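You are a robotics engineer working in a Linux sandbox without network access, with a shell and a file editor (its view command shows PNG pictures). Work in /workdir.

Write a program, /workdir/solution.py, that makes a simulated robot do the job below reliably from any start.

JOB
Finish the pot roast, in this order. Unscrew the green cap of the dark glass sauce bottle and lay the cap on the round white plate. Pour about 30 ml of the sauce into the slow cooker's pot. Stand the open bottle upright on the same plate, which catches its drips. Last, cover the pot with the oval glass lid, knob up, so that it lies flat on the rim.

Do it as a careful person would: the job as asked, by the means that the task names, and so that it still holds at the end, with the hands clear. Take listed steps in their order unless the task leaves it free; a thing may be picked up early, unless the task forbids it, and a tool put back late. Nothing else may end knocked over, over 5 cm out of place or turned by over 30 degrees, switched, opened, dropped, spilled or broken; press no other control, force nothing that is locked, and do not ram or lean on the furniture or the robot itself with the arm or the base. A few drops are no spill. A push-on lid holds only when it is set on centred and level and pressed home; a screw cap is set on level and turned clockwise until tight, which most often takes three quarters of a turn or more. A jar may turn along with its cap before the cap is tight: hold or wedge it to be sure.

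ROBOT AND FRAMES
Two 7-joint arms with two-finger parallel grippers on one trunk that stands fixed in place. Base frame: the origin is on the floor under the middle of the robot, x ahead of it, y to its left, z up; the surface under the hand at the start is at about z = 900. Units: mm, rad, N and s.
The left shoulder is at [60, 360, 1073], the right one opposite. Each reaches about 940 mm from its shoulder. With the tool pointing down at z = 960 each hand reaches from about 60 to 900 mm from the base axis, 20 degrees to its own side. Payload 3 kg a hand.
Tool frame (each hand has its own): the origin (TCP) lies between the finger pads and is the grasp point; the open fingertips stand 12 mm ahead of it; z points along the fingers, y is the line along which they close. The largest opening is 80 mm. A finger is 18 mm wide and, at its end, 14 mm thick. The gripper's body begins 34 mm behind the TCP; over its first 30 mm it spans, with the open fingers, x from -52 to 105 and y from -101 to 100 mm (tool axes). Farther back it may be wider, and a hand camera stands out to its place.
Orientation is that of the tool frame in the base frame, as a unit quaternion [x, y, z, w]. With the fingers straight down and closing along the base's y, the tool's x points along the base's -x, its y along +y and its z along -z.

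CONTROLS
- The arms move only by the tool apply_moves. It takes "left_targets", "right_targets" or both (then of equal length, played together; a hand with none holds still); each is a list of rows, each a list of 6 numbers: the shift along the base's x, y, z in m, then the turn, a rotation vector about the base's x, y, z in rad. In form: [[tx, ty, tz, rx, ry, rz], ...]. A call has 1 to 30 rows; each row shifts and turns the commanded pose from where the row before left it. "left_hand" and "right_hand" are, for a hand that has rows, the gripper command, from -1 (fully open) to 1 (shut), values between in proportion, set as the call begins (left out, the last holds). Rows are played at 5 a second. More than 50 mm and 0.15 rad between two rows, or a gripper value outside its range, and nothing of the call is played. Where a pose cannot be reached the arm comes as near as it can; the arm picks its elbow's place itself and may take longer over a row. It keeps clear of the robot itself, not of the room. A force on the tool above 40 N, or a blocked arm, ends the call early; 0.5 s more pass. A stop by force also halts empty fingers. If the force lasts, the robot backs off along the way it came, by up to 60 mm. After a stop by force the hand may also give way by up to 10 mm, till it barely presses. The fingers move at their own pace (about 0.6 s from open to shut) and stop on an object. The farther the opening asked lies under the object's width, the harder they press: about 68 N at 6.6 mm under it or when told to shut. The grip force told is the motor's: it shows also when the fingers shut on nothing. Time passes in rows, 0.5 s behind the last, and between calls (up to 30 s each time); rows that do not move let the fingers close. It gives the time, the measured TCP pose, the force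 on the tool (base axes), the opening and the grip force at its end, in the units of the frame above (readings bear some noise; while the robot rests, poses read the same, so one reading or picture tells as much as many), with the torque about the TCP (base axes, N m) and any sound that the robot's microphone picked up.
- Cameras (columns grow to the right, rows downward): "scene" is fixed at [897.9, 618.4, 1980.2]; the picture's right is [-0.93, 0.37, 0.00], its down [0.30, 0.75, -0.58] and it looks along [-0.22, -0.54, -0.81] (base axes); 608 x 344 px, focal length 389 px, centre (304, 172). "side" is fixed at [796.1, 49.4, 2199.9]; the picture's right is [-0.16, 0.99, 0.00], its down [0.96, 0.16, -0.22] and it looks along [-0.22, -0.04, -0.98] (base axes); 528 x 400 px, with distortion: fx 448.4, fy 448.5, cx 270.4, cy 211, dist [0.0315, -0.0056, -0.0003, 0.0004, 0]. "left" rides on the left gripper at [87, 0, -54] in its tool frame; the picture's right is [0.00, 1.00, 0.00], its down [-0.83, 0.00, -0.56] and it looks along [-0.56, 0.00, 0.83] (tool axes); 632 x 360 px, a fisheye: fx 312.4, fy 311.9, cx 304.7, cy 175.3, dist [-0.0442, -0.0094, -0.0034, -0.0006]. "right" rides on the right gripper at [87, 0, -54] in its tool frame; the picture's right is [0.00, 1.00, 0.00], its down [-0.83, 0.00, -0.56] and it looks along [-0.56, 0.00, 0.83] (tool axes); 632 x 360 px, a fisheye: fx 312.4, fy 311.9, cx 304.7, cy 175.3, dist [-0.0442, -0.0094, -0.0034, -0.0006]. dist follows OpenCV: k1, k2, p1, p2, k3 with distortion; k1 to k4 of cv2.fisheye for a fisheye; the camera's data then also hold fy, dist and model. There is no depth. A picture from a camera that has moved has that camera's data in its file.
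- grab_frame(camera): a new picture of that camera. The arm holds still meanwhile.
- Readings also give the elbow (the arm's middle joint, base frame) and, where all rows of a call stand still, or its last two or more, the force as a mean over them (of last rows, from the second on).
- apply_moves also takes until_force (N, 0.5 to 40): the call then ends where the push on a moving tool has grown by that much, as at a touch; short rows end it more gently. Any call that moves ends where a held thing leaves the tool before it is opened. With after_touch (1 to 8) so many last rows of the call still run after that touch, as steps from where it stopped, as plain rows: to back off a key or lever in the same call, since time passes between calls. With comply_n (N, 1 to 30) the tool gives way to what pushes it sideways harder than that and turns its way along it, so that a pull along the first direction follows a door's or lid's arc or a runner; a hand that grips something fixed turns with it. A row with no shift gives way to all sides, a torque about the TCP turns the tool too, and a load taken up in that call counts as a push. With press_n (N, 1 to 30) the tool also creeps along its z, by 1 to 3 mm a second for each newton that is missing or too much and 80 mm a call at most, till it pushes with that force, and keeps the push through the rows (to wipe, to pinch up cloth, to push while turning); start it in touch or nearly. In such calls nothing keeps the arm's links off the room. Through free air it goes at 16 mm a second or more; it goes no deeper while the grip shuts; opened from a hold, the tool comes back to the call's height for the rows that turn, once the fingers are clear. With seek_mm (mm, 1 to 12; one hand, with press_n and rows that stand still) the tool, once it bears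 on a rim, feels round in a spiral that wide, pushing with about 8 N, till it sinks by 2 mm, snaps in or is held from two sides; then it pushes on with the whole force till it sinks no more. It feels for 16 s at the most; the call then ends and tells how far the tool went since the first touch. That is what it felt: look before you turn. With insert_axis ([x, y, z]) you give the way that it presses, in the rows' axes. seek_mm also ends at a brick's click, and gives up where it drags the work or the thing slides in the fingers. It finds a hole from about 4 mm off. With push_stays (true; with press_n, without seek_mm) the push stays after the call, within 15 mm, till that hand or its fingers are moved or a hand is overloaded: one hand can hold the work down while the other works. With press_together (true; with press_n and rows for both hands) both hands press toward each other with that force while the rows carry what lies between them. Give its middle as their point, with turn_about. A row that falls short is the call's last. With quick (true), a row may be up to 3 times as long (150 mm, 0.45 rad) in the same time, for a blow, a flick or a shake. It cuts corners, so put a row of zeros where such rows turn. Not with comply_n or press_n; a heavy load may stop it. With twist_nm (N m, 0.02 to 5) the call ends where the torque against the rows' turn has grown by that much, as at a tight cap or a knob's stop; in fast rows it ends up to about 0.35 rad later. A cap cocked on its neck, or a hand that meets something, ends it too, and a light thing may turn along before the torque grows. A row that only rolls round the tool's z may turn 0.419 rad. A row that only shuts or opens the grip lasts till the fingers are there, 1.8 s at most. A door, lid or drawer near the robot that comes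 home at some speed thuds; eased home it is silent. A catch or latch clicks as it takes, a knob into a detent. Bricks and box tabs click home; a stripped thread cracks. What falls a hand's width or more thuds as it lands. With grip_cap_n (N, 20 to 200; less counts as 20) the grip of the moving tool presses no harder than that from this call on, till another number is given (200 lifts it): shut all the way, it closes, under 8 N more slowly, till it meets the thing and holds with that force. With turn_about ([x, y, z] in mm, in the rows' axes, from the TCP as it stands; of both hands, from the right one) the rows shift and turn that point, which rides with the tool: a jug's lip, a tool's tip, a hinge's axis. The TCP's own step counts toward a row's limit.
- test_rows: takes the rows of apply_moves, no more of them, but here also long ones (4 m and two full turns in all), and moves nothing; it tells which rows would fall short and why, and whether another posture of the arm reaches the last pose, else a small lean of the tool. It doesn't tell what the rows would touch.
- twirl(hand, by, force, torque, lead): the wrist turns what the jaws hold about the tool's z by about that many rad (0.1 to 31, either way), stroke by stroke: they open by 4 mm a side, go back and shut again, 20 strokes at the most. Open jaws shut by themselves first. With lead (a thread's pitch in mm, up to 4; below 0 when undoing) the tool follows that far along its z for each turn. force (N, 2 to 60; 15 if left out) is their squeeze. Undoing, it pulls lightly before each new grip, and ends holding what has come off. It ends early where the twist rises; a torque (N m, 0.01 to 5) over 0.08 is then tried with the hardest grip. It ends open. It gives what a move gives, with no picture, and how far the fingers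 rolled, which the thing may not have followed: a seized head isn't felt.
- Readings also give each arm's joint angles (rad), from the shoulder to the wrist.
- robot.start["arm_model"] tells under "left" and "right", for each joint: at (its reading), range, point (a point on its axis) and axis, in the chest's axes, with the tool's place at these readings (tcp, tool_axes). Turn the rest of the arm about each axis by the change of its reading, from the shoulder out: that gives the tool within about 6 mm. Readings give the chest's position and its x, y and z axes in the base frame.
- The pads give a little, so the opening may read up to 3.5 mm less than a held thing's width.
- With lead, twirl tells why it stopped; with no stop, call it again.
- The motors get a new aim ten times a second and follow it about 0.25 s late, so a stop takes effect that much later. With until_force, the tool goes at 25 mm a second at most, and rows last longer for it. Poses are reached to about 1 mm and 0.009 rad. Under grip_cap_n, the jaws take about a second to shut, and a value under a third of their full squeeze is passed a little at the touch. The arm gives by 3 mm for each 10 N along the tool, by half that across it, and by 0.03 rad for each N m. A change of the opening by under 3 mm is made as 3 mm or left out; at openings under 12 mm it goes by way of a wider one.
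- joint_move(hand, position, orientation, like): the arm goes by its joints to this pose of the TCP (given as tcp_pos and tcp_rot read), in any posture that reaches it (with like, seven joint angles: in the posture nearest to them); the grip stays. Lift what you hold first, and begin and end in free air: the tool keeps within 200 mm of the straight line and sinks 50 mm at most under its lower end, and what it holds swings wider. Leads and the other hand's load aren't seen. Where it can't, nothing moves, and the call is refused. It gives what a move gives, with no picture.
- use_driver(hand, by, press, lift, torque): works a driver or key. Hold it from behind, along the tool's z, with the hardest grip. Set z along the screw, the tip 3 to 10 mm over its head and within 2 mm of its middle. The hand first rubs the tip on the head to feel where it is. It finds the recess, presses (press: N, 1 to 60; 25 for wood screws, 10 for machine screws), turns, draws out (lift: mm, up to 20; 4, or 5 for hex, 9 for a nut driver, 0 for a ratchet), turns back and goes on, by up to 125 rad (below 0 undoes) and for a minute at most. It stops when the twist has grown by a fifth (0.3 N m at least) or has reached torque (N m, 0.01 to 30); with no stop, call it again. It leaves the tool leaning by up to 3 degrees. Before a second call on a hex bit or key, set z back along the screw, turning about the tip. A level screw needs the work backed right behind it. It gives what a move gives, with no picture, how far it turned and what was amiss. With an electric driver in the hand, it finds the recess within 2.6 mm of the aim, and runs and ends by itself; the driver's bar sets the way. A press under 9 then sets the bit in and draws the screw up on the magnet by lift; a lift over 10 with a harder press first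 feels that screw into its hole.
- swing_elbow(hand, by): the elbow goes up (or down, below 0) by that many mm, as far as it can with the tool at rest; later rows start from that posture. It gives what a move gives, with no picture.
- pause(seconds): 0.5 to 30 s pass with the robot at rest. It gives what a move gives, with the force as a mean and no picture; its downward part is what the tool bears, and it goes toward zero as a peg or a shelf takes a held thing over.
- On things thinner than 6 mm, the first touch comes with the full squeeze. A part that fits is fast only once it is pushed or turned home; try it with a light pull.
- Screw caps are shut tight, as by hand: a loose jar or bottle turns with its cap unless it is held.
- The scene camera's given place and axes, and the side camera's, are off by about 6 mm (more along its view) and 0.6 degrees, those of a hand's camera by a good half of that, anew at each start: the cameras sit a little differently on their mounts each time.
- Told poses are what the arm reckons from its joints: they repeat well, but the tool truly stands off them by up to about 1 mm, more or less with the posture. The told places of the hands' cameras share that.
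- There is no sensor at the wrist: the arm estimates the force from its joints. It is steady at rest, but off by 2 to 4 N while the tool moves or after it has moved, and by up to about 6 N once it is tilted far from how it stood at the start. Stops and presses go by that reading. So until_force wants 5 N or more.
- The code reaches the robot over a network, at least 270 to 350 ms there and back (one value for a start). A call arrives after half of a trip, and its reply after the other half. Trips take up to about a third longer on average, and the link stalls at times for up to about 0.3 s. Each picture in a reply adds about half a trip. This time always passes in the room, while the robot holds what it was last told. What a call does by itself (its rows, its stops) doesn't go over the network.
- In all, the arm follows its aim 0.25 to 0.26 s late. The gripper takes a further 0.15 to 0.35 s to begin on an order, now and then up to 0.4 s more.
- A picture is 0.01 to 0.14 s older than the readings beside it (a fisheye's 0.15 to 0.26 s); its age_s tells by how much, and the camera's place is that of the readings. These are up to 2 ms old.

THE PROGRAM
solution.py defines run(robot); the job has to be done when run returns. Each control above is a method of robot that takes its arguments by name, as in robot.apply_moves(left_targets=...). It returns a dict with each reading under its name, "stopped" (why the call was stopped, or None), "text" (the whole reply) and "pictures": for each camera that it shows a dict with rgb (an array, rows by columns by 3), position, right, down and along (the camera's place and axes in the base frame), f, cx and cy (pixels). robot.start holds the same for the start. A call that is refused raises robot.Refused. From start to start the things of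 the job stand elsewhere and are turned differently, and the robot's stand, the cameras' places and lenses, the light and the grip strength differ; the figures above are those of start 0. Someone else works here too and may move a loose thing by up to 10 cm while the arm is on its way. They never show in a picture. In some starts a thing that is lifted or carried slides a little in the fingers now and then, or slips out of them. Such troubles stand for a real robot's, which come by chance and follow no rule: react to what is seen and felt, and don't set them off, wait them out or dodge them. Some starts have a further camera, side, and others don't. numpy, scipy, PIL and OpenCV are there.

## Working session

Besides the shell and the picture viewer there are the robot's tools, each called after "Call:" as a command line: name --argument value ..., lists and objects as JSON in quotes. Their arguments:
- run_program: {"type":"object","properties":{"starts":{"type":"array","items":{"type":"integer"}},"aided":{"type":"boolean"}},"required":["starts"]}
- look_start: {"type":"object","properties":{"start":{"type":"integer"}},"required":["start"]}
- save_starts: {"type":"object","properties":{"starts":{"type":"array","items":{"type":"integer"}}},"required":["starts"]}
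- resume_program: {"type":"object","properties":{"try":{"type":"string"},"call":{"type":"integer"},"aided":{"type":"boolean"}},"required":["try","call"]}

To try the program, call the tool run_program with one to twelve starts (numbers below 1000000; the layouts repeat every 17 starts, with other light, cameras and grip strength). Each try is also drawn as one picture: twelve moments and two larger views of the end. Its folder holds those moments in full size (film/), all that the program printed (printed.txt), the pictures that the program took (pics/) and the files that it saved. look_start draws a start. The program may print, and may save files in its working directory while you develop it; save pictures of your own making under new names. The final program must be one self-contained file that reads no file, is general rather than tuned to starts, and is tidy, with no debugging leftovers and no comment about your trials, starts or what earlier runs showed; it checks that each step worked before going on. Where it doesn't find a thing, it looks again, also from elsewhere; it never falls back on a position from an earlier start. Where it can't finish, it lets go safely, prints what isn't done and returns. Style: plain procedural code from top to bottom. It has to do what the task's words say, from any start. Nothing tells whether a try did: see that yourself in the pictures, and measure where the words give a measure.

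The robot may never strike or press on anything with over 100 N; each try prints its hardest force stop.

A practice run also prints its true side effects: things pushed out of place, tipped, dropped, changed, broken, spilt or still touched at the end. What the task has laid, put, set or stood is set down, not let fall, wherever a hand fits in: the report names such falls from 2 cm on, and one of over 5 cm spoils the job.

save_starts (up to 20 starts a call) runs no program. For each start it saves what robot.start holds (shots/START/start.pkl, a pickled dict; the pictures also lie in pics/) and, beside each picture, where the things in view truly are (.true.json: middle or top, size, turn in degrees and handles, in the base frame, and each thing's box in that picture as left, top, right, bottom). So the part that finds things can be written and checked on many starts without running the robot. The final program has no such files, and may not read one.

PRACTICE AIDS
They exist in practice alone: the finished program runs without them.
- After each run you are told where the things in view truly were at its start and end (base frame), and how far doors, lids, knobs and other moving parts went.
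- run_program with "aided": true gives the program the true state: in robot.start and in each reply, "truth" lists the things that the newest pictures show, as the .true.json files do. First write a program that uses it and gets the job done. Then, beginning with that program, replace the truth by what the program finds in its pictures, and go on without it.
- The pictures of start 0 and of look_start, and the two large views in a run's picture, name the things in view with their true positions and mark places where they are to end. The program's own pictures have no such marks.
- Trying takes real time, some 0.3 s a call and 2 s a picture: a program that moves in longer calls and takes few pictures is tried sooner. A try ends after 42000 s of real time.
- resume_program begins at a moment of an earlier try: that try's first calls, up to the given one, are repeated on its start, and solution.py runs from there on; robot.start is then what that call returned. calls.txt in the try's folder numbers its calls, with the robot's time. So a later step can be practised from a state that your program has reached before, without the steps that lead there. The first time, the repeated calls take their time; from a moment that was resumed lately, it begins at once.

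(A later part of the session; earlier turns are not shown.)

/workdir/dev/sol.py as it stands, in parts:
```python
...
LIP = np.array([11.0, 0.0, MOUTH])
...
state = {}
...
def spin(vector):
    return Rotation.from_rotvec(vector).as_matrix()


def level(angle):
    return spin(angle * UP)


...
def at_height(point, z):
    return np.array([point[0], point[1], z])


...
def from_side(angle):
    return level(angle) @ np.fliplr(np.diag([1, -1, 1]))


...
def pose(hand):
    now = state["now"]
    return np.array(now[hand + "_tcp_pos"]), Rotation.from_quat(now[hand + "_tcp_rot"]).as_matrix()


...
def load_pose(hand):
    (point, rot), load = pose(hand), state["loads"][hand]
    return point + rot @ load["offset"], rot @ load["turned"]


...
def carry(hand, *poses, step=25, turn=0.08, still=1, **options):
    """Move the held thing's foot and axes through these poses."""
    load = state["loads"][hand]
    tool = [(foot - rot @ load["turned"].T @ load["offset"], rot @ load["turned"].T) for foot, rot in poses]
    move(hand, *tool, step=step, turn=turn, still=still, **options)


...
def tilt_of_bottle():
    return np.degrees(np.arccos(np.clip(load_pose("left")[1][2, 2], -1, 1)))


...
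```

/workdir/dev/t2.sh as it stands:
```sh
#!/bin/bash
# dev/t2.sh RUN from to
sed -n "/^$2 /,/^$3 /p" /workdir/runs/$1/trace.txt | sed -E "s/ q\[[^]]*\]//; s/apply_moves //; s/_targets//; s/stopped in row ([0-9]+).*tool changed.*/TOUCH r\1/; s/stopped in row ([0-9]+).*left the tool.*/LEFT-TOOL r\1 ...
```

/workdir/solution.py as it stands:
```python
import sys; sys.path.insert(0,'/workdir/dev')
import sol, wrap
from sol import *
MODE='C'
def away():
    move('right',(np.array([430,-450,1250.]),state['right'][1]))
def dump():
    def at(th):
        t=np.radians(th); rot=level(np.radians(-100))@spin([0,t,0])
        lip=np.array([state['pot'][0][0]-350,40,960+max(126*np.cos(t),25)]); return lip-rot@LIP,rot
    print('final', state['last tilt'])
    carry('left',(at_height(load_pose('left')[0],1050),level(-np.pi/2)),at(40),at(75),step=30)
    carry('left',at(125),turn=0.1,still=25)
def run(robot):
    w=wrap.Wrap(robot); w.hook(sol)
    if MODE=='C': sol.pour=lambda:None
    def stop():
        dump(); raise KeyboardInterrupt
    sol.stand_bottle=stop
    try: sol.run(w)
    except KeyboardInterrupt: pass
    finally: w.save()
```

Call:
run_program --starts '[41,42,43,44,45,46,47,48,49,50]' --aided true

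```text
start 41: the program ran to its end; ended at 172 s after 90 calls; force stops 0; side effects: browning tipped; spilled 71 ml or g; browning is still touched; something was spilt; picture: runs/027_start41/film.png
truly, at the start (base frame, mm): browning sauce bottle middle [434.0, 246.0, 963.0], turned -159.0 degrees; side plate middle [461.0, -101.0, 910.0], turned 89.0 degrees; slow cooker pot middle [750.0, 150.0, 1036.0], turned -90.0 degrees; glass lid middle [742.0, -296.0, 938.0], turned -2.0 degrees; pot rim top [750.0, 150.0, 1092.0], turned -90.0 degrees; bottle cap middle [434.0, 246.0, 1021.0], turned -159.0 degrees; onion piece middle [674.0, 227.0, 1065.0], turned -162.0 degrees; onion piece middle [728.0, 279.0, 1066.0], turned -82.0 degrees; onion piece middle [669.0, 154.0, 1066.0], turned -6.0 degrees
truly, at the end (base frame, mm): browning sauce bottle middle [410.0, 86.0, 1031.0], turned 158.0 degrees; side plate middle [461.0, -101.0, 910.0], turned 89.0 degrees; slow cooker pot middle [750.0, 150.0, 1036.0], turned -90.0 degrees; glass lid middle [742.0, -296.0, 938.0], turned -2.0 degrees; pot rim top [750.0, 150.0, 1092.0], turned -90.0 degrees; clear key middle [595.0, 92.0, 963.0], slid to -0.0 (shut 0.0, open 2.0); heat dial middle [586.0, 195.0, 972.0], turned to -60.0 degrees (shut -60.0, open 60.0); bottle cap middle [502.0, -102.0, 914.0], turned 9.0 degrees; onion piece middle [669.0, 154.0, 1066.0], turned -6.0 degrees; onion piece middle [693.0, 35.0, 1066.0], turned -67.0 degrees; onion piece middle [694.0, 132.0, 1066.0], turned -128.0 degrees; onion piece middle [708.0, 90.0, 1065.0], turned -114.0 degrees; onion piece middle [674.0, 227.0, 1065.0], turned -162.0 degrees; slow cooker middle [744.0, 150.0, 991.0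], turned -90.0 degrees; oval measuring spoon middle [706.0, -66.0, 904.0], turned -168.0 degrees; beef roast middle [749.0, 175.0, 1026.0], turned -91.0 degrees
truly, parts that move: heat dial turns from -60 (shut) to 60 (open) degrees: -60 at the start, -60 to -60 on the way, -60 at the end; clear key slides from 0 (shut) to 2 (open) mm: -0 at the start, -0 to -0 on the way, -0 at the end; timer key slides from 0 (shut) to 2 (open) mm: -0 at the start, -0 to -0 on the way, -0 at the end
final None

start 42: the program ran to its end; ended at 230 s after 131 calls; force stops 0; side effects: browning tipped; spilled 78 ml or g; browning is still touched; something was spilt; picture: runs/027_start42/film.png
truly, at the start (base frame, mm): browning sauce bottle middle [395.0, 227.0, 963.0], turned -27.0 degrees; side plate middle [358.0, -192.0, 910.0], turned 92.0 degrees; slow cooker pot middle [700.0, 200.0, 1036.0], turned -90.0 degrees; glass lid middle [692.0, -246.0, 938.0], turned -2.0 degrees; pot rim top [700.0, 200.0, 1092.0], turned -90.0 degrees; onion piece middle [624.0, 277.0, 1065.0], turned -162.0 degrees; onion piece middle [678.0, 329.0, 1066.0], turned -82.0 degrees; onion piece middle [619.0, 204.0, 1066.0], turned -6.0 degrees; bottle cap middle [395.0, 227.0, 1021.0], turned -27.0 degrees; onion piece middle [644.0, 182.0, 1066.0], turned -128.0 degrees; onion piece middle [658.0, 140.0, 1065.0], turned -114.0 degrees
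truly, at the end (base frame, mm): browning sauce bottle middle [359.0, 86.0, 1031.0], turned 4.0 degrees; side plate middle [358.0, -192.0, 910.0], turned 92.0 degrees; slow cooker pot middle [700.0, 200.0, 1036.0], turned -90.0 degrees; glass lid middle [692.0, -246.0, 938.0], turned -2.0 degrees; pot rim top [700.0, 200.0, 1092.0], turned -90.0 degrees; heat dial middle [536.0, 245.0, 972.0], turned to -60.0 degrees (shut -60.0, open 60.0); onion piece middle [619.0, 204.0, 1066.0], turned -6.0 degrees; bottle cap middle [397.0, -191.0, 914.0], turned 130.0 degrees; onion piece middle [644.0, 182.0, 1066.0], turned -128.0 degrees; onion piece middle [658.0, 140.0, 1065.0], turned -114.0 degrees; onion piece middle [624.0, 277.0, 1065.0], turned -162.0 degrees; oval measuring spoon middle [656.0, -16.0, 904.0], turned -168.0 degrees; onion piece middle [708.0, 68.0, 1065.0], turned -150.0 degrees; slow cooker middle [694.0, 200.0, 991.0], turned -90.0 degrees; celery slice middle [729.0, 104.0, 1066.0], turned -87.0 degrees; beef roast middle [699.0, 225.0, 1026.0], turned -91.0 degrees
truly, parts that move: heat dial turns from -60 (shut) to 60 (open) degrees: -60 at the start, -60 to -60 on the way, -60 at the end; timer key slides from 0 (shut) to 2 (open) mm: -0 at the start, -0 to -0 on the way, -0 at the end; clear key slides from 0 (shut) to 2 (open) mm: -0 at the start, -0 to -0 on the way, -0 at the end
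45 Trying to unscrew the cap: the bottle has slid in the fingers
50 Trying to unscrew the cap: the bottle has slid in the fingers
55 Trying to unscrew the cap: the bottle has slid in the fingers
final None

start 43: the program ran to its end; ended at 210 s after 109 calls; force stops 0; side effects: browning tipped; spilled 71 ml or g; browning is still touched; something was spilt; picture: runs/027_start43/film.png
truly, at the start (base frame, mm): browning sauce bottle middle [553.0, -61.0, 963.0], turned -175.0 degrees; side plate middle [378.0, -167.0, 910.0], turned 108.0 degrees; slow cooker pot middle [750.0, 100.0, 1036.0], turned -90.0 degrees; glass lid middle [742.0, -346.0, 938.0], turned -2.0 degrees; pot rim top [750.0, 100.0, 1092.0], turned -90.0 degrees; onion piece middle [669.0, 104.0, 1066.0], turned -6.0 degrees; onion piece middle [674.0, 177.0, 1065.0], turned -162.0 degrees; onion piece middle [694.0, 82.0, 1066.0], turned -128.0 degrees; onion piece middle [728.0, 229.0, 1066.0], turned -82.0 degrees; onion piece middle [708.0, 40.0, 1065.0], turned -114.0 degrees; heat dial middle [586.0, 145.0, 972.0], turned to -60.0 degrees (shut -60.0, open 60.0); bottle cap middle [553.0, -61.0, 1021.0], turned -175.0 degrees; beef roast middle [749.0, 125.0, 1026.0], turned -91.0 degrees; carrot slice middle [820.0, 169.0, 1064.0], turned -58.0 degrees; celery slice middle [779.0, 4.0, 1066.0], turned -87.0 degrees; onion piece middle [758.0, -32.0, 1065.0], turned -150.0 degrees
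truly, at the end (base frame, mm): browning sauce bottle middle [410.0, 87.0, 1030.0], turned 165.0 degrees; side plate middle [378.0, -167.0, 910.0], turned 108.0 degrees; slow cooker pot middle [750.0, 100.0, 1036.0], turned -90.0 degrees; glass lid middle [742.0, -346.0, 938.0], turned -2.0 degrees; pot rim top [750.0, 100.0, 1092.0], turned -90.0 degrees; heat dial middle [586.0, 145.0, 972.0], turned to -60.0 degrees (shut -60.0, open 60.0); clear key middle [595.0, 42.0, 963.0], slid to -0.0 (shut 0.0, open 2.0); onion piece middle [669.0, 104.0, 1066.0], turned -6.0 degrees; bottle cap middle [418.0, -167.0, 914.0], turned -6.0 degrees; onion piece middle [674.0, 177.0, 1065.0], turned -162.0 degrees; onion piece middle [694.0, 82.0, 1066.0], turned -128.0 degrees; onion piece middle [708.0, 40.0, 1065.0], turned -114.0 degrees; slow cooker middle [744.0, 100.0, 991.0], turned -90.0 degrees; beef roast middle [749.0, 125.0, 1026.0], turned -91.0 degrees; onion piece middle [728.0, 229.0, 1066.0], turned -82.0 degrees; onion piece middle [758.0, -32.0, 1065.0], turned -150.0 degrees
truly, parts that move: heat dial turns from -60 (shut) to 60 (open) degrees: -60 at the start, -60 to -60 on the way, -60 at the end; clear key slides from 0 (shut) to 2 (open) mm: -0 at the start, -0 to -0 on the way, -0 at the end; timer key slides from 0 (shut) to 2 (open) mm: -0 at the start, -0 to -0 on the way, -0 at the end
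final None

start 44: the program ran to its end; ended at 172 s after 90 calls; force stops 0; side effects: browning tipped; spilled 65 ml or g; browning is still touched; something was spilt; picture: runs/027_start44/film.png
truly, at the start (base frame, mm): browning sauce bottle middle [274.0, 157.0, 963.0], turned -150.0 degrees; side plate middle [323.0, -209.0, 910.0], turned 169.0 degrees; slow cooker pot middle [700.0, 200.0, 1036.0], turned -90.0 degrees; glass lid middle [692.0, -246.0, 938.0], turned -2.0 degrees; pot rim top [700.0, 200.0, 1092.0], turned -90.0 degrees; onion piece middle [624.0, 277.0, 1065.0], turned -162.0 degrees; onion piece middle [645.0, 314.0, 1065.0], turned -9.0 degrees; onion piece middle [647.0, 302.0, 1065.0], turned -1.0 degrees; onion piece middle [619.0, 204.0, 1066.0], turned -6.0 degrees; onion piece middle [673.0, 297.0, 1067.0], turned -43.0 degrees; onion piece middle [678.0, 329.0, 1066.0], turned -82.0 degrees; onion piece middle [644.0, 182.0, 1066.0], turned -128.0 degrees; onion piece middle [658.0, 140.0, 1065.0], turned -114.0 degrees; onion piece middle [643.0, 85.0, 1066.0], turned -67.0 degrees; carrot slice middle [770.0, 269.0, 1064.0], turned -58.0 degrees; onion piece middle [710.0, 144.0, 1065.0], turned -152.0 degrees
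truly, at the end (base frame, mm): browning sauce bottle middle [360.0, 87.0, 1029.0], turned 125.0 degrees; side plate middle [323.0, -209.0, 910.0], turned 169.0 degrees; slow cooker pot middle [700.0, 200.0, 1036.0], turned -90.0 degrees; glass lid middle [692.0, -246.0, 938.0], turned -2.0 degrees; pot rim top [700.0, 200.0, 1092.0], turned -90.0 degrees; heat dial middle [536.0, 245.0, 972.0], turned to -60.0 degrees (shut -60.0, open 60.0); onion piece middle [643.0, 85.0, 1066.0], turned -67.0 degrees; onion piece middle [619.0, 204.0, 1066.0], turned -6.0 degrees; onion piece middle [644.0, 182.0, 1066.0], turned -128.0 degrees; onion piece middle [658.0, 140.0, 1065.0], turned -114.0 degrees; bottle cap middle [362.0, -209.0, 914.0], turned 50.0 degrees; onion piece middle [624.0, 277.0, 1065.0], turned -162.0 degrees; oval measuring spoon middle [656.0, -16.0, 904.0], turned -168.0 degrees; onion piece middle [708.0, 68.0, 1065.0], turned -150.0 degrees; slow cooker middle [694.0, 200.0, 991.0], turned -90.0 degrees; onion piece middle [710.0, 144.0, 1065.0], turned -152.0 degrees
truly, parts that move: heat dial turns from -60 (shut) to 60 (open) degrees: -60 at the start, -60 to -60 on the way, -60 at the end; clear key slides from 0 (shut) to 2 (open) mm: -0 at the start, -0 to -0 on the way, -0 at the end; timer key slides from 0 (shut) to 2 (open) mm: -0 at the start, -0 to -0 on the way, -0 at the end; crockery cupboard drawer slides from 0 (shut) to 475 (open) mm: 0 at the start, 0 to 0 on the way, 0 at the end
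final None

start 45: the program ran to its end; ended at 167 s after 90 calls; force stops 0; side effects: browning tipped; spilled 81 ml or g; browning is still touched; something was spilt; picture: runs/027_start45/film.png
truly, at the start (base frame, mm): browning sauce bottle middle [512.0, -168.0, 963.0], turned -42.0 degrees; side plate middle [403.0, -355.0, 910.0], turned 17.0 degrees; slow cooker pot middle [750.0, 100.0, 1036.0], turned -90.0 degrees; glass lid middle [742.0, -346.0, 938.0], turned -2.0 degrees; pot rim top [750.0, 100.0, 1092.0], turned -90.0 degrees; bottle cap middle [512.0, -168.0, 1021.0], turned -41.0 degrees
truly, at the end (base frame, mm): browning sauce bottle middle [410.0, 85.0, 1029.0], turned 37.0 degrees; side plate middle [403.0, -355.0, 910.0], turned 17.0 degrees; slow cooker pot middle [750.0, 100.0, 1036.0], turned -90.0 degrees; glass lid middle [742.0, -346.0, 938.0], turned -2.0 degrees; pot rim top [750.0, 100.0, 1092.0], turned -90.0 degrees; heat dial middle [586.0, 145.0, 972.0], turned to -60.0 degrees (shut -60.0, open 60.0); clear key middle [595.0, 42.0, 963.0], slid to -0.0 (shut 0.0, open 2.0); onion piece middle [669.0, 104.0, 1066.0], turned -6.0 degrees; onion piece middle [674.0, 177.0, 1065.0], turned -162.0 degrees; onion piece middle [694.0, 82.0, 1066.0], turned -128.0 degrees; onion piece middle [708.0, 40.0, 1065.0], turned -114.0 degrees; slow cooker middle [744.0, 100.0, 991.0], turned -90.0 degrees; beef roast middle [749.0, 125.0, 1026.0], turned -91.0 degrees; onion piece middle [728.0, 229.0, 1066.0], turned -82.0 degrees; onion piece middle [758.0, -32.0, 1065.0], turned -150.0 degrees; oval measuring spoon middle [706.0, -116.0, 904.0], turned -168.0 degrees
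truly, parts that move: heat dial turns from -60 (shut) to 60 (open) degrees: -60 at the start, -60 to -60 on the way, -60 at the end; crockery cupboard drawer slides from 0 (shut) to 475 (open) mm: 0 at the start, 0 to 0 on the way, 0 at the end; clear key slides from 0 (shut) to 2 (open) mm: -0 at the start, -0 to -0 on the way, -0 at the end; timer key slides from 0 (shut) to 2 (open) mm: -0 at the start, -0 to -0 on the way, -0 at the end
final None

start 46: the program ran to its end; ended at 211 s after 109 calls; force stops 0; side effects: browning tipped; spilled 82 ml or g; browning is still touched; something was spilt; picture: runs/027_start46/film.png
truly, at the start (base frame, mm): browning sauce bottle middle [529.0, 128.0, 963.0], turned -52.0 degrees; side plate middle [403.0, -279.0, 910.0], turned 53.0 degrees; slow cooker pot middle [750.0, 150.0, 1036.0], turned -90.0 degrees; glass lid middle [742.0, -296.0, 938.0], turned -2.0 degrees; pot rim top [750.0, 150.0, 1092.0], turned -90.0 degrees; bottle cap middle [529.0, 128.0, 1021.0], turned -52.0 degrees; onion piece middle [674.0, 227.0, 1065.0], turned -162.0 degrees; onion piece middle [669.0, 154.0, 1066.0], turned -6.0 degrees; onion piece middle [694.0, 132.0, 1066.0], turned -128.0 degrees; heat dial middle [586.0, 195.0, 972.0], turned to -60.0 degrees (shut -60.0, open 60.0); onion piece middle [728.0, 279.0, 1066.0], turned -82.0 degrees; onion piece middle [708.0, 90.0, 1065.0], turned -114.0 degrees
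truly, at the end (base frame, mm): browning sauce bottle middle [409.0, 85.0, 1030.0], turned 26.0 degrees; side plate middle [403.0, -279.0, 910.0], turned 53.0 degrees; slow cooker pot middle [750.0, 150.0, 1036.0], turned -90.0 degrees; glass lid middle [742.0, -296.0, 938.0], turned -2.0 degrees; pot rim top [750.0, 150.0, 1092.0], turned -90.0 degrees; heat dial middle [586.0, 195.0, 972.0], turned to -60.0 degrees (shut -60.0, open 60.0); onion piece middle [669.0, 154.0, 1066.0], turned -6.0 degrees; onion piece middle [694.0, 132.0, 1066.0], turned -128.0 degrees; onion piece middle [708.0, 90.0, 1065.0], turned -114.0 degrees; onion piece middle [674.0, 227.0, 1065.0], turned -162.0 degrees; slow cooker middle [744.0, 150.0, 991.0], turned -90.0 degrees; oval measuring spoon middle [706.0, -66.0, 904.0], turned -168.0 degrees; onion piece middle [758.0, 18.0, 1065.0], turned -150.0 degrees; beef roast middle [749.0, 175.0, 1026.0], turned -91.0 degrees; celery slice middle [780.0, 53.0, 1066.0], turned -87.0 degrees; onion piece middle [728.0, 279.0, 1066.0], turned -82.0 degrees
truly, parts that move: heat dial turns from -60 (shut) to 60 (open) degrees: -60 at the start, -60 to -60 on the way, -60 at the end; crockery cupboard drawer slides from 0 (shut) to 475 (open) mm: 0 at the start, 0 to 0 on the way, 0 at the end; timer key slides from 0 (shut) to 2 (open) mm: -0 at the start, -0 to -0 on the way, -0 at the end; clear key slides from 0 (shut) to 2 (open) mm: -0 at the start, -0 to -0 on the way, -0 at the end
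final None

start 47: the program ran to its end; ended at 175 s after 90 calls; force stops 0; side effects: browning tipped; spilled 81 ml or g; browning is still touched; something was spilt; picture: runs/027_start47/film.png
truly, at the start (base frame, mm): browning sauce bottle middle [300.0, 139.0, 963.0], turned -168.0 degrees; side plate middle [384.0, -243.0, 910.0], turned 88.0 degrees; slow cooker pot middle [700.0, 100.0, 1036.0], turned -90.0 degrees; glass lid middle [692.0, -346.0, 938.0], turned -2.0 degrees; pot rim top [700.0, 100.0, 1092.0], turned -90.0 degrees; onion piece middle [624.0, 177.0, 1065.0], turned -162.0 degrees; onion piece middle [644.0, 82.0, 1066.0], turned -128.0 degrees; onion piece middle [619.0, 104.0, 1066.0], turned -6.0 degrees; bottle cap middle [300.0, 139.0, 1021.0], turned -168.0 degrees; onion piece middle [678.0, 229.0, 1066.0], turned -82.0 degrees; onion piece middle [746.0, 23.0, 1065.0], turned -45.0 degrees
truly, at the end (base frame, mm): browning sauce bottle middle [359.0, 85.0, 1029.0], turned 141.0 degrees; side plate middle [384.0, -243.0, 910.0], turned 88.0 degrees; slow cooker pot middle [700.0, 100.0, 1036.0], turned -90.0 degrees; glass lid middle [692.0, -346.0, 938.0], turned -2.0 degrees; pot rim top [700.0, 100.0, 1092.0], turned -90.0 degrees; heat dial middle [536.0, 145.0, 972.0], turned to -60.0 degrees (shut -60.0, open 60.0); clear key middle [545.0, 42.0, 963.0], slid to -0.0 (shut 0.0, open 2.0); onion piece middle [619.0, 104.0, 1066.0], turned -6.0 degrees; onion piece middle [624.0, 177.0, 1065.0], turned -162.0 degrees; onion piece middle [644.0, 82.0, 1066.0], turned -128.0 degrees; slow cooker middle [694.0, 100.0, 991.0], turned -90.0 degrees; bottle cap middle [425.0, -243.0,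 914.0], turned 22.0 degrees; beef roast middle [699.0, 125.0, 1026.0], turned -91.0 degrees; onion piece middle [678.0, 229.0, 1066.0], turned -82.0 degrees; oval measuring spoon middle [656.0, -116.0, 904.0], turned -168.0 degrees; onion piece middle [746.0, 23.0, 1065.0], turned -45.0 degrees
truly, parts that move: heat dial turns from -60 (shut) to 60 (open) degrees: -60 at the start, -60 to -60 on the way, -60 at the end; clear key slides from 0 (shut) to 2 (open) mm: -0 at the start, -0 to -0 on the way, -0 at the end; timer key slides from 0 (shut) to 2 (open) mm: -0 at the start, -0 to -0 on the way, -0 at the end
final None

start 48: the program ran to its end; ended at 164 s after 90 calls; force stops 0; side effects: browning tipped; spilled 81 ml or g; browning is still touched; something was spilt; picture: runs/027_start48/film.png
truly, at the start (base frame, mm): browning sauce bottle middle [440.0, 104.0, 963.0], turned -36.0 degrees; side plate middle [368.0, -162.0, 910.0], turned -174.0 degrees; slow cooker pot middle [750.0, 150.0, 1036.0], turned -90.0 degrees; glass lid middle [742.0, -296.0, 938.0], turned -2.0 degrees; pot rim top [750.0, 150.0, 1092.0], turned -90.0 degrees; onion piece middle [674.0, 227.0, 1065.0], turned -162.0 degrees; onion piece middle [669.0, 154.0, 1066.0], turned -6.0 degrees; onion piece middle [694.0, 132.0, 1066.0], turned -128.0 degrees; onion piece middle [728.0, 279.0, 1066.0], turned -82.0 degrees; onion piece middle [708.0, 90.0, 1065.0], turned -114.0 degrees; onion piece middle [693.0, 35.0, 1066.0], turned -67.0 degrees; bottle cap middle [440.0, 104.0, 1021.0], turned -36.0 degrees; beef roast middle [749.0, 175.0, 1026.0], turned -91.0 degrees; heat dial middle [586.0, 195.0, 972.0], turned to -60.0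 degrees (shut -60.0, open 60.0); carrot slice middle [820.0, 219.0, 1064.0], turned -58.0 degrees; celery slice middle [829.0, 175.0, 1066.0], turned -145.0 degrees
truly, at the end (base frame, mm): browning sauce bottle middle [407.0, 84.0, 1029.0], turned 13.0 degrees; side plate middle [368.0, -162.0, 910.0], turned -174.0 degrees; slow cooker pot middle [750.0, 150.0, 1036.0], turned -90.0 degrees; glass lid middle [742.0, -296.0, 938.0], turned -2.0 degrees; pot rim top [750.0, 150.0, 1092.0], turned -90.0 degrees; heat dial middle [586.0, 195.0, 972.0], turned to -60.0 degrees (shut -60.0, open 60.0); bottle cap middle [406.0, -161.0, 914.0], turned 129.0 degrees; onion piece middle [669.0, 154.0, 1066.0], turned -6.0 degrees; onion piece middle [694.0, 132.0, 1066.0], turned -128.0 degrees; onion piece middle [708.0, 90.0, 1065.0], turned -114.0 degrees; onion piece middle [674.0, 227.0, 1065.0], turned -162.0 degrees; slow cooker middle [744.0, 150.0, 991.0], turned -90.0 degrees; oval measuring spoon middle [706.0, -66.0, 904.0], turned -168.0 degrees; beef roast middle [749.0, 175.0, 1026.0], turned -91.0 degrees; onion piece middle [758.0, 18.0, 1065.0], turned -150.0 degrees; celery slice middle [779.0, 54.0, 1066.0], turned -87.0 degrees
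truly, parts that move: heat dial turns from -60 (shut) to 60 (open) degrees: -60 at the start, -60 to -60 on the way, -60 at the end; timer key slides from 0 (shut) to 2 (open) mm: -0 at the start, -0 to -0 on the way, -0 at the end; clear key slides from 0 (shut) to 2 (open) mm: -0 at the start, -0 to -0 on the way, -0 at the end
final None

start 49: the program ran to its end; ended at 180 s after 90 calls; force stops 0; side effects: browning tipped; spilled 66 ml or g; browning is still touched; something was spilt; picture: runs/027_start49/film.png
truly, at the start (base frame, mm): browning sauce bottle middle [411.0, -101.0, 963.0], turned -113.0 degrees; side plate middle [378.0, -307.0, 910.0], turned 62.0 degrees; slow cooker pot middle [750.0, 100.0, 1036.0], turned -90.0 degrees; glass lid middle [742.0, -346.0, 938.0], turned -2.0 degrees; pot rim top [750.0, 100.0, 1092.0], turned -90.0 degrees; bottle cap middle [411.0, -101.0, 1021.0], turned -113.0 degrees; onion piece middle [669.0, 104.0, 1066.0], turned -6.0 degrees; onion piece middle [674.0, 177.0, 1065.0], turned -162.0 degrees; onion piece middle [694.0, 82.0, 1066.0], turned -128.0 degrees; onion piece middle [708.0, 40.0, 1065.0], turned -114.0 degrees; heat dial middle [586.0, 145.0, 972.0], turned to -60.0 degrees (shut -60.0, open 60.0)
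truly, at the end (base frame, mm): browning sauce bottle middle [410.0, 87.0, 1031.0], turned 116.0 degrees; side plate middle [378.0, -307.0, 910.0], turned 62.0 degrees; slow cooker pot middle [750.0, 100.0, 1036.0], turned -90.0 degrees; glass lid middle [742.0, -346.0, 938.0], turned -2.0 degrees; pot rim top [750.0, 100.0, 1092.0], turned -90.0 degrees; heat dial middle [586.0, 145.0, 972.0], turned to -60.0 degrees (shut -60.0, open 60.0); clear key middle [595.0, 42.0, 963.0], slid to -0.0 (shut 0.0, open 2.0); onion piece middle [669.0, 104.0, 1066.0], turned -6.0 degrees; onion piece middle [674.0, 177.0, 1065.0], turned -162.0 degrees; onion piece middle [694.0, 82.0, 1066.0], turned -128.0 degrees; onion piece middle [708.0, 40.0, 1065.0], turned -114.0 degrees; slow cooker middle [744.0, 100.0, 991.0], turned -90.0 degrees; beef roast middle [749.0, 125.0, 1026.0], turned -91.0 degrees; onion piece middle [728.0, 229.0, 1066.0], turned -82.0 degrees; onion piece middle [758.0, -32.0, 1065.0], turned -150.0 degrees; oval measuring spoon middle [706.0, -116.0, 904.0], turned -168.0 degrees
truly, parts that move: heat dial turns from -60 (shut) to 60 (open) degrees: -60 at the start, -60 to -60 on the way, -60 at the end; crockery cupboard drawer slides from 0 (shut) to 475 (open) mm: 0 at the start, 0 to 0 on the way, 0 at the end; clear key slides from 0 (shut) to 2 (open) mm: -0 at the start, -0 to -0 on the way, -0 at the end; timer key slides from 0 (shut) to 2 (open) mm: -0 at the start, -0 to -0 on the way, -0 at the end
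final None

start 50: the program ran to its end; ended at 225 s after 115 calls; force stops 0; side effects: browning tipped; spilled 73 ml or g; browning is still touched; something was spilt; picture: runs/027_start50/film.png
truly, at the start (base frame, mm): browning sauce bottle middle [531.0, 226.0, 963.0], turned 76.0 degrees; side plate middle [377.0, -118.0, 910.0], turned 9.0 degrees; slow cooker pot middle [750.0, 200.0, 1036.0], turned -90.0 degrees; glass lid middle [742.0, -246.0, 938.0], turned -2.0 degrees; pot rim top [750.0, 200.0, 1092.0], turned -90.0 degrees; bottle cap middle [531.0, 226.0, 1021.0], turned 76.0 degrees; onion piece middle [674.0, 277.0, 1065.0], turned -162.0 degrees; onion piece middle [669.0, 204.0, 1066.0], turned -6.0 degrees; onion piece middle [728.0, 329.0, 1066.0], turned -82.0 degrees; onion piece middle [694.0, 182.0, 1066.0], turned -128.0 degrees; heat dial middle [586.0, 245.0, 972.0], turned to -60.0 degrees (shut -60.0, open 60.0); onion piece middle [708.0, 140.0, 1065.0], turned -114.0 degrees; onion piece middle [758.0, 68.0, 1065.0], turned -150.0 degrees
truly, at the end (base frame, mm): browning sauce bottle middle [408.0, 86.0, 1031.0], turned -77.0 degrees; side plate middle [401.0, -176.0, 910.0], turned 7.0 degrees; slow cooker pot middle [750.0, 200.0, 1036.0], turned -90.0 degrees; glass lid middle [742.0, -246.0, 938.0], turned -2.0 degrees; pot rim top [750.0, 200.0, 1092.0], turned -90.0 degrees; heat dial middle [586.0, 245.0, 972.0], turned to -60.0 degrees (shut -60.0, open 60.0); bottle cap middle [439.0, -176.0, 914.0], turned -130.0 degrees; onion piece middle [669.0, 204.0, 1066.0], turned -6.0 degrees; onion piece middle [694.0, 182.0, 1066.0], turned -128.0 degrees; onion piece middle [708.0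, 140.0, 1065.0], turned -114.0 degrees; onion piece middle [674.0, 277.0, 1065.0], turned -162.0 degrees; oval measuring spoon middle [706.0, -16.0, 904.0], turned -168.0 degrees; onion piece middle [758.0, 68.0, 1065.0], turned -150.0 degrees; slow cooker middle [744.0, 200.0, 991.0], turned -90.0 degrees; celery slice middle [779.0, 104.0, 1066.0], turned -87.0 degrees; beef roast middle [749.0, 225.0, 1026.0], turned -91.0 degrees
truly, parts that move: heat dial turns from -60 (shut) to 60 (open) degrees: -60 at the start, -60 to -60 on the way, -60 at the end; clear key slides from 0 (shut) to 2 (open) mm: -0 at the start, -0 to -0 on the way, -0 at the end; timer key slides from 0 (shut) to 2 (open) mm: -0 at the start, -0 to -0 on the way, -0 at the end; crockery cupboard drawer slides from 0 (shut) to 475 (open) mm: 0 at the start, 0 to 0 on the way, 0 at the end
final None
```

```bash
cd /workdir; python3 - <<'E'
import re
for s in range(41,51):
    L=[l.split() for l in open(f'runs/026_start{s}/calls.txt')]
    k=''.join('g' if l[3]=='grab_frame' else 'a' for l in L)
    m=max(re.finditer('(ag){8,}',k),key=lambda m:len(m.group()))
    e=m.end(); t=[float(l[1]) for l in L]
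    print(s,len(m.group())//2,[(L[i][0],k[i],round(t[i]-t[i-1],1)) for i in range(e,e+6)])
E
dev/t2.sh 027_start42 36 60 150
cat > dev/dump.py <<'E'
import sys; sys.path.insert(0,'/workdir/dev')
import numpy as np, sol
from sol import *
def run(robot):
    now=robot.pause(seconds=0.5)
    state.update(robot=robot,now=now,loads={}); state.update(left=pose('left'),right=pose('right'))
    state['loads']['left']={'name':'bottle','gap':(42,50),'offset':np.array([-63.,0,0]),'turned':from_side(0).T}
    print(np.round(load_pose('left')[0]),round(tilt_of_bottle()))
    def at(th):
        t=np.radians(th); rot=level(np.radians(-100))@spin([0,t,0])
        lip=np.array([370,40,960+max(126*np.cos(t),25)]); return lip-rot@LIP,rot
    carry('left',(at_height(load_pose('left')[0],1050),level(-np.pi/2)),at(40),at(75),step=30)
    carry('left',at(125),turn=0.1,still=25)
E
cp dev/dump.py solution.py
```

```text
41 24 [('139', 'a', 6.6), ('140', 'a', 3.5), ('141', 'a', 4.7), ('142', 'a', 1.3), ('143', 'g', 0.3), ('144', 'a', 1.5)]
42 19 [('129', 'a', 6.7), ('130', 'a', 3.2), ('131', 'a', 4.9), ('132', 'a', 1.3), ('133', 'g', 0.3), ('134', 'a', 1.5)]
43 23 [('182', 'a', 6.6), ('183', 'a', 3.4), ('184', 'a', 4.7), ('185', 'a', 1.2), ('186', 'g', 0.5), ('187', 'a', 1.4)]
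44 24 [('139', 'a', 6.6), ('140', 'a', 3.5), ('141', 'a', 4.8), ('142', 'a', 1.3), ('143', 'g', 0.3), ('144', 'a', 1.5)]
45 15 [('121', 'a', 6.5), ('122', 'a', 3.2), ('123', 'a', 4.6), ('124', 'a', 1.2), ('125', 'g', 0.3), ('126', 'a', 1.3)]
46 19 [('148', 'a', 6.6), ('149', 'a', 3.2), ('150', 'a', 4.7), ('151', 'a', 1.2), ('152', 'g', 0.3), ('153', 'a', 1.4)]
47 19 [('129', 'a', 6.5), ('130', 'a', 3.3), ('131', 'a', 4.7), ('132', 'a', 1.2), ('133', 'g', 0.4), ('134', 'a', 1.5)]
48 20 [('131', 'a', 6.5), ('132', 'a', 3.2), ('133', 'a', 4.6), ('134', 'a', 1.2), ('135', 'g', 0.3), ('136', 'a', 1.4)]
49 24 [('139', 'a', 6.5), ('140', 'a', 3.7), ('141', 'a', 4.7), ('142', 'a', 1.3), ('143', 'g', 0.3), ('144', 'a', 1.5)]
50 23 [('158', 'a', 6.7), ('159', 'a', 3.6), ('160', 'a', 4.9), ('161', 'a', 1.3), ('162', 'g', 0.4), ('163', 'a', 1.5)]
36 65.9 left: 5 l [395.4 227.4 966.8] F[6.3 3.3 -3.7] gap 80.2/0  
37 pic left [(B [395 227 963] -27 0) (P [358 -192 910] 92 0) (L [692 -246 938] -2 0) (C [395 227 1021] -27 0)]
# neck_in_hand [44.3  0.7 -0.7]
38 67.6 left: 1 l [395.4 227.6 966.9] F[6.2 3.2 -3.8] gap 80.2/0  
39 70 left: 2 left_hand: 1 grip_cap_n: 200 l [394.9 227.4 966.9] F[6.1 3.1 -3.7] gap 46/65.9  
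40 pic left [(B [395 227 963] -27 0) (P [358 -192 910] 92 0) (L [692 -246 938] -2 0) (C [395 227 1022] -27 0)]
# neck_in_hand [44.2  0.5 -0.7]
41 72.7 left: 4 l [394.9 227.4 992.8] F[5.7 2.5 -5.5] gap 45.2/65.6  
42 pic left [(B [395 227 969] -27 0) (P [358 -192 910] 92 0) (L [692 -246 938] -2 0) (C [395 227 1027] -27 0)]
# neck_in_hand [23.9  0.6 -1.1]
43 76.1 left: 10 l [381 29.2 991.7] F[5.3 0.6 -4.3] gap 45.2/66  
44 pic left [(B [381 30 968] -27 2) (P [358 -192 910] 92 0) (L [692 -246 938] -2 0) (C [381 28 1026] -27 2)]
# cap_is_on True
45 pic left [(B [381 30 968] -27 2) (P [358 -192 910] 92 0) (L [692 -246 938] -2 0) (C [381 28 1026] -27 2)]
# neck_in_hand [23.6  0.1 -1.1]
# Trying to unscrew the cap: the bottle has slid in the fingers
46 pic scene [(B [381 30 968] -27 2) (P [358 -192 910] 92 0) (L [692 -246 938] -2 0) (C [381 28 1026] -27 2)]
47 79.5 right: 2 right_hand: -0.25 r [429.2 -503.8 1340] F[0 -0.5 -0.5] gap 50.2/0  
48 80.6 right: 1 r [429.2 -503.8 1340] F[-0.1 -0.6 -0.5] gap 50.2/0.1  
49 pic left [(B [381 30 968] -27 2) (P [358 -192 910] 92 0) (L [692 -246 938] -2 0) (C [381 28 1026] -27 2)]
# cap_is_on True
50 pic left [(B [381 30 968] -27 2) (P [358 -192 910] 92 0) (L [692 -246 938] -2 0) (C [381 28 1026] -27 2)]
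# neck_in_hand [23.5  0.  -1. ]
# Trying to unscrew the cap: the bottle has slid in the fingers
51 pic scene [(B [381 30 968] -27 2) (P [358 -192 910] 92 0) (L [692 -246 938] -2 0) (C [381 28 1026] -27 2)]
52 83.5 right: 2 right_hand: -0.25 r [429.2 -503.8 1340] F[0 -0.6 -0.6] gap 50.2/0.1  
53 84.6 right: 1 r [429.2 -503.8 1340] F[-0.1 -0.6 -0.6] gap 50.2/0.1  
54 pic left [(B [381 30 968] -27 2) (P [358 -192 910] 92 0) (L [692 -246 938] -2 0) (C [381 28 1026] -27 2)]
# cap_is_on True
55 pic left [(B [381 30 968] -27 2) (P [358 -192 910] 92 0) (L [692 -246 938] -2 0) (C [381 28 1026] -27 2)]
# neck_in_hand [23.5  0.  -0.9]
# Trying to unscrew the cap: the bottle has slid in the fingers
56 pic scene [(B [381 30 968] -27 2) (P [358 -192 910] 92 0) (L [692 -246 938] -2 0) (C [381 28 1026] -27 2)]
57 87.7 right: 2 right_hand: -0.25 r [429.2 -503.8 1340] F[-0.1 -0.6 -0.5] gap 50.2/0  
58 88.7 right: 1 r [429.2 -503.8 1340] F[-0.1 -0.6 -0.6] gap 50.2/0  
59 91 left: 18 until_force: 6 l [380.7 29.7 987.5] F[5.4 1.6 -2.2] gap 45.2/65.4 TOUCH r7
60 92.7 left: 2 left_hand: -1 l [380.7 29.7 987.5] F[5.3 1.3 -1.7] gap 80.2/0.1  
```

Call:
resume_program --try "026_start41" --call 141 --aided true

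```text
start 41: the program ran to its end; ended at 237 s after 4 calls; force stops 0; side effects: browning tipped; spilled 35 ml or g; browning is still touched; something was spilt; picture: runs/028_start41/film.png
truly, at the start (base frame, mm): browning sauce bottle middle [434.0, 246.0, 963.0], turned -159.0 degrees; side plate middle [461.0, -101.0, 910.0], turned 89.0 degrees; slow cooker pot middle [750.0, 150.0, 1036.0], turned -90.0 degrees; glass lid middle [742.0, -296.0, 938.0], turned -2.0 degrees; pot rim top [750.0, 150.0, 1092.0], turned -90.0 degrees; bottle cap middle [434.0, 246.0, 1021.0], turned -159.0 degrees; onion piece middle [674.0, 227.0, 1065.0], turned -162.0 degrees; onion piece middle [728.0, 279.0, 1066.0], turned -82.0 degrees; onion piece middle [669.0, 154.0, 1066.0], turned -6.0 degrees
truly, at the end (base frame, mm): browning sauce bottle middle [377.0, 87.0, 1032.0], turned 158.0 degrees; side plate middle [461.0, -101.0, 910.0], turned 89.0 degrees; slow cooker pot middle [750.0, 150.0, 1036.0], turned -90.0 degrees; glass lid middle [742.0, -296.0, 938.0], turned -2.0 degrees; pot rim top [750.0, 150.0, 1092.0], turned -90.0 degrees; heat dial middle [586.0, 195.0, 972.0], turned to -60.0 degrees (shut -60.0, open 60.0); bottle cap middle [501.0, -101.0, 914.0], turned -2.0 degrees; onion piece middle [669.0, 154.0, 1066.0], turned -6.0 degrees; onion piece middle [694.0, 132.0, 1067.0], turned -128.0 degrees; onion piece middle [694.0, 34.0, 1067.0], turned -73.0 degrees; onion piece middle [674.0, 227.0, 1066.0], turned -162.0 degrees; onion piece middle [709.0, 93.0, 1066.0], turned -111.0 degrees; slow cooker middle [744.0, 150.0, 991.0], turned -90.0 degrees; oval measuring spoon middle [706.0, -66.0, 904.0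], turned -168.0 degrees; beef roast middle [749.0, 175.0, 1026.0], turned -91.0 degrees; onion piece middle [759.0, 17.0, 1067.0], turned -149.0 degrees
truly, parts that move: heat dial turns from -60 (shut) to 60 (open) degrees: -60 at the start, -60 to -60 on the way, -60 at the end
[432.  58. 924.] 0
```

Call:
resume_program --try "026_start45" --call 123 --aided true

```text
start 45: the program ran to its end; ended at 213 s after 4 calls; force stops 0; side effects: browning tipped; spilled 50 ml or g; browning is still touched; something was spilt; picture: runs/029_start45/film.png
truly, at the start (base frame, mm): browning sauce bottle middle [512.0, -168.0, 963.0], turned -42.0 degrees; side plate middle [403.0, -355.0, 910.0], turned 17.0 degrees; slow cooker pot middle [750.0, 100.0, 1036.0], turned -90.0 degrees; glass lid middle [742.0, -346.0, 938.0], turned -2.0 degrees; pot rim top [750.0, 100.0, 1092.0], turned -90.0 degrees; bottle cap middle [512.0, -168.0, 1021.0], turned -41.0 degrees
truly, at the end (base frame, mm): browning sauce bottle middle [379.0, 88.0, 1032.0], turned 36.0 degrees; side plate middle [403.0, -355.0, 910.0], turned 17.0 degrees; slow cooker pot middle [750.0, 100.0, 1036.0], turned -90.0 degrees; glass lid middle [742.0, -346.0, 938.0], turned -2.0 degrees; pot rim top [750.0, 100.0, 1092.0], turned -90.0 degrees; heat dial middle [586.0, 145.0, 972.0], turned to -60.0 degrees (shut -60.0, open 60.0); onion piece middle [669.0, 104.0, 1066.0], turned -6.0 degrees; onion piece middle [674.0, 177.0, 1066.0], turned -162.0 degrees; onion piece middle [694.0, 82.0, 1067.0], turned -128.0 degrees; onion piece middle [709.0, 44.0, 1066.0], turned -110.0 degrees; slow cooker middle [744.0, 100.0, 991.0], turned -90.0 degrees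; beef roast middle [749.0, 125.0, 1026.0], turned -91.0 degrees; onion piece middle [728.0, 229.0, 1067.0], turned -82.0 degrees; onion piece middle [758.0, -32.0, 1066.0], turned -150.0 degrees; oval measuring spoon middle [706.0, -116.0, 904.0], turned -168.0 degrees; celery slice middle [780.0, 4.0, 1066.0], turned -87.0 degrees
truly, parts that move: heat dial turns from -60 (shut) to 60 (open) degrees: -60 at the start, -60 to -60 on the way, -60 at the end; crockery cupboard drawer slides from 0 (shut) to 475 (open) mm: 0 at the start, 0 to 0 on the way, 0 at the end
[430.  34. 920.] 4
```

```bash
cd /workdir; head -3 solution.py
```

```text
import sys; sys.path.insert(0,'/workdir/dev')
import numpy as np, sol
from sol import *
```

Call:
resume_program --try "026_start42" --call 131 --aided true

```text
start 42: the program ran to its end; ended at 232 s after 4 calls; force stops 0; side effects: browning tipped; spilled 55 ml or g; browning is still touched; something was spilt; picture: runs/030_start42/film.png
truly, at the start (base frame, mm): browning sauce bottle middle [395.0, 227.0, 963.0], turned -27.0 degrees; side plate middle [358.0, -192.0, 910.0], turned 92.0 degrees; slow cooker pot middle [700.0, 200.0, 1036.0], turned -90.0 degrees; glass lid middle [692.0, -246.0, 938.0], turned -2.0 degrees; pot rim top [700.0, 200.0, 1092.0], turned -90.0 degrees; onion piece middle [624.0, 277.0, 1065.0], turned -162.0 degrees; onion piece middle [678.0, 329.0, 1066.0], turned -82.0 degrees; onion piece middle [619.0, 204.0, 1066.0], turned -6.0 degrees; bottle cap middle [395.0, 227.0, 1021.0], turned -27.0 degrees; onion piece middle [644.0, 182.0, 1066.0], turned -128.0 degrees; onion piece middle [658.0, 140.0, 1065.0], turned -114.0 degrees
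truly, at the end (base frame, mm): browning sauce bottle middle [378.0, 90.0, 1032.0], turned 18.0 degrees; side plate middle [358.0, -192.0, 910.0], turned 92.0 degrees; slow cooker pot middle [700.0, 200.0, 1036.0], turned -90.0 degrees; glass lid middle [692.0, -246.0, 938.0], turned -2.0 degrees; pot rim top [700.0, 200.0, 1092.0], turned -90.0 degrees; heat dial middle [536.0, 245.0, 972.0], turned to -60.0 degrees (shut -60.0, open 60.0); onion piece middle [619.0, 204.0, 1066.0], turned -6.0 degrees; onion piece middle [644.0, 182.0, 1067.0], turned -128.0 degrees; onion piece middle [658.0, 140.0, 1066.0], turned -114.0 degrees; bottle cap middle [397.0, -191.0, 914.0], turned 129.0 degrees; onion piece middle [624.0, 277.0, 1066.0], turned -162.0 degrees; oval measuring spoon middle [656.0, -16.0, 904.0], turned -168.0 degrees; onion piece middle [708.0, 68.0, 1066.0], turned -150.0 degrees; slow cooker middle [694.0, 200.0, 991.0], turned -90.0 degrees; celery slice middle [730.0, 104.0, 1066.0], turned -87.0 degrees; beef roast middle [699.0, 225.0, 1026.0], turned -91.0 degrees
truly, parts that move: heat dial turns from -60 (shut) to 60 (open) degrees: -60 at the start, -60 to -60 on the way, -60 at the end; crockery cupboard drawer slides from 0 (shut) to 475 (open) mm: 0 at the start, 0 to 0 on the way, 0 at the end
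[381.  29. 923.] 0
```

Call:
resume_program --try "026_start43" --call 184 --aided true

```text
start 43: the program ran to its end; ended at 318 s after 4 calls; force stops 0; side effects: browning tipped; spilled 39 ml or g; browning is still touched; something was spilt; picture: runs/031_start43/film.png
truly, at the start (base frame, mm): browning sauce bottle middle [553.0, -61.0, 963.0], turned -175.0 degrees; side plate middle [378.0, -167.0, 910.0], turned 108.0 degrees; slow cooker pot middle [750.0, 100.0, 1036.0], turned -90.0 degrees; glass lid middle [742.0, -346.0, 938.0], turned -2.0 degrees; pot rim top [750.0, 100.0, 1092.0], turned -90.0 degrees; onion piece middle [669.0, 104.0, 1066.0], turned -6.0 degrees; onion piece middle [674.0, 177.0, 1065.0], turned -162.0 degrees; onion piece middle [694.0, 82.0, 1066.0], turned -128.0 degrees; onion piece middle [728.0, 229.0, 1066.0], turned -82.0 degrees; onion piece middle [708.0, 40.0, 1065.0], turned -114.0 degrees; heat dial middle [586.0, 145.0, 972.0], turned to -60.0 degrees (shut -60.0, open 60.0); bottle cap middle [553.0, -61.0, 1021.0], turned -175.0 degrees; beef roast middle [749.0, 125.0, 1026.0], turned -91.0 degrees; carrot slice middle [820.0, 169.0, 1064.0], turned -58.0 degrees; celery slice middle [779.0, 4.0, 1066.0], turned -87.0 degrees; onion piece middle [758.0, -32.0, 1065.0], turned -150.0 degrees
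truly, at the end (base frame, mm): browning sauce bottle middle [378.0, 90.0, 1032.0], turned 162.0 degrees; side plate middle [378.0, -167.0, 910.0], turned 108.0 degrees; slow cooker pot middle [750.0, 100.0, 1036.0], turned -90.0 degrees; glass lid middle [742.0, -346.0, 938.0], turned -2.0 degrees; pot rim top [750.0, 100.0, 1092.0], turned -90.0 degrees; heat dial middle [586.0, 145.0, 972.0], turned to -60.0 degrees (shut -60.0, open 60.0); bottle cap middle [416.0, -167.0, 914.0], turned -1.0 degrees; onion piece middle [669.0, 104.0, 1066.0], turned -6.0 degrees; onion piece middle [674.0, 177.0, 1066.0], turned -162.0 degrees; onion piece middle [694.0, 82.0, 1067.0], turned -128.0 degrees; onion piece middle [708.0, 41.0, 1066.0], turned -117.0 degrees; slow cooker middle [744.0, 100.0, 991.0], turned -90.0 degrees; beef roast middle [749.0, 125.0, 1026.0], turned -91.0 degrees; onion piece middle [728.0, 229.0, 1067.0], turned -82.0 degrees; onion piece middle [758.0, -32.0, 1066.0], turned -150.0 degrees; oval measuring spoon middle [706.0, -116.0, 904.0], turned -168.0 degrees
truly, parts that move: heat dial turns from -60 (shut) to 60 (open) degrees: -60 at the start, -60 to -60 on the way, -60 at the end
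[431.  30. 923.] 0
```

Call:
resume_program --try "026_start44" --call 141 --aided true

```text
start 44: the program ran to its end; ended at 238 s after 4 calls; force stops 0; side effects: browning tipped; spilled 37 ml or g; browning is still touched; something was spilt; picture: runs/032_start44/film.png
truly, at the start (base frame, mm): browning sauce bottle middle [274.0, 157.0, 963.0], turned -150.0 degrees; side plate middle [323.0, -209.0, 910.0], turned 169.0 degrees; slow cooker pot middle [700.0, 200.0, 1036.0], turned -90.0 degrees; glass lid middle [692.0, -246.0, 938.0], turned -2.0 degrees; pot rim top [700.0, 200.0, 1092.0], turned -90.0 degrees; onion piece middle [624.0, 277.0, 1065.0], turned -162.0 degrees; onion piece middle [645.0, 314.0, 1065.0], turned -9.0 degrees; onion piece middle [647.0, 302.0, 1065.0], turned -1.0 degrees; onion piece middle [619.0, 204.0, 1066.0], turned -6.0 degrees; onion piece middle [673.0, 297.0, 1067.0], turned -43.0 degrees; onion piece middle [678.0, 329.0, 1066.0], turned -82.0 degrees; onion piece middle [644.0, 182.0, 1066.0], turned -128.0 degrees; onion piece middle [658.0, 140.0, 1065.0], turned -114.0 degrees; onion piece middle [643.0, 85.0, 1066.0], turned -67.0 degrees; carrot slice middle [770.0, 269.0, 1064.0], turned -58.0 degrees; onion piece middle [710.0, 144.0, 1065.0], turned -152.0 degrees
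truly, at the end (base frame, mm): browning sauce bottle middle [378.0, 91.0, 1029.0], turned 116.0 degrees; side plate middle [323.0, -209.0, 910.0], turned 169.0 degrees; slow cooker pot middle [700.0, 200.0, 1036.0], turned -90.0 degrees; glass lid middle [692.0, -246.0, 938.0], turned -2.0 degrees; pot rim top [700.0, 200.0, 1092.0], turned -90.0 degrees; heat dial middle [536.0, 245.0, 972.0], turned to -60.0 degrees (shut -60.0, open 60.0); onion piece middle [644.0, 84.0, 1067.0], turned -76.0 degrees; onion piece middle [619.0, 204.0, 1066.0], turned -6.0 degrees; onion piece middle [644.0, 182.0, 1067.0], turned -128.0 degrees; onion piece middle [657.0, 140.0, 1066.0], turned -126.0 degrees; bottle cap middle [361.0, -209.0, 914.0], turned 50.0 degrees; onion piece middle [624.0, 277.0, 1066.0], turned -162.0 degrees; oval measuring spoon middle [656.0, -16.0, 904.0], turned -168.0 degrees; onion piece middle [708.0, 68.0, 1066.0], turned -150.0 degrees; slow cooker middle [694.0, 200.0, 991.0], turned -90.0 degrees; onion piece middle [710.0, 144.0, 1065.0], turned -152.0 degrees
truly, parts that move: heat dial turns from -60 (shut) to 60 (open) degrees: -60 at the start, -60 to -60 on the way, -60 at the end; crockery cupboard drawer slides from 0 (shut) to 475 (open) mm: 0 at the start, 0 to 0 on the way, 0 at the end
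[380.  30. 923.] 0
```

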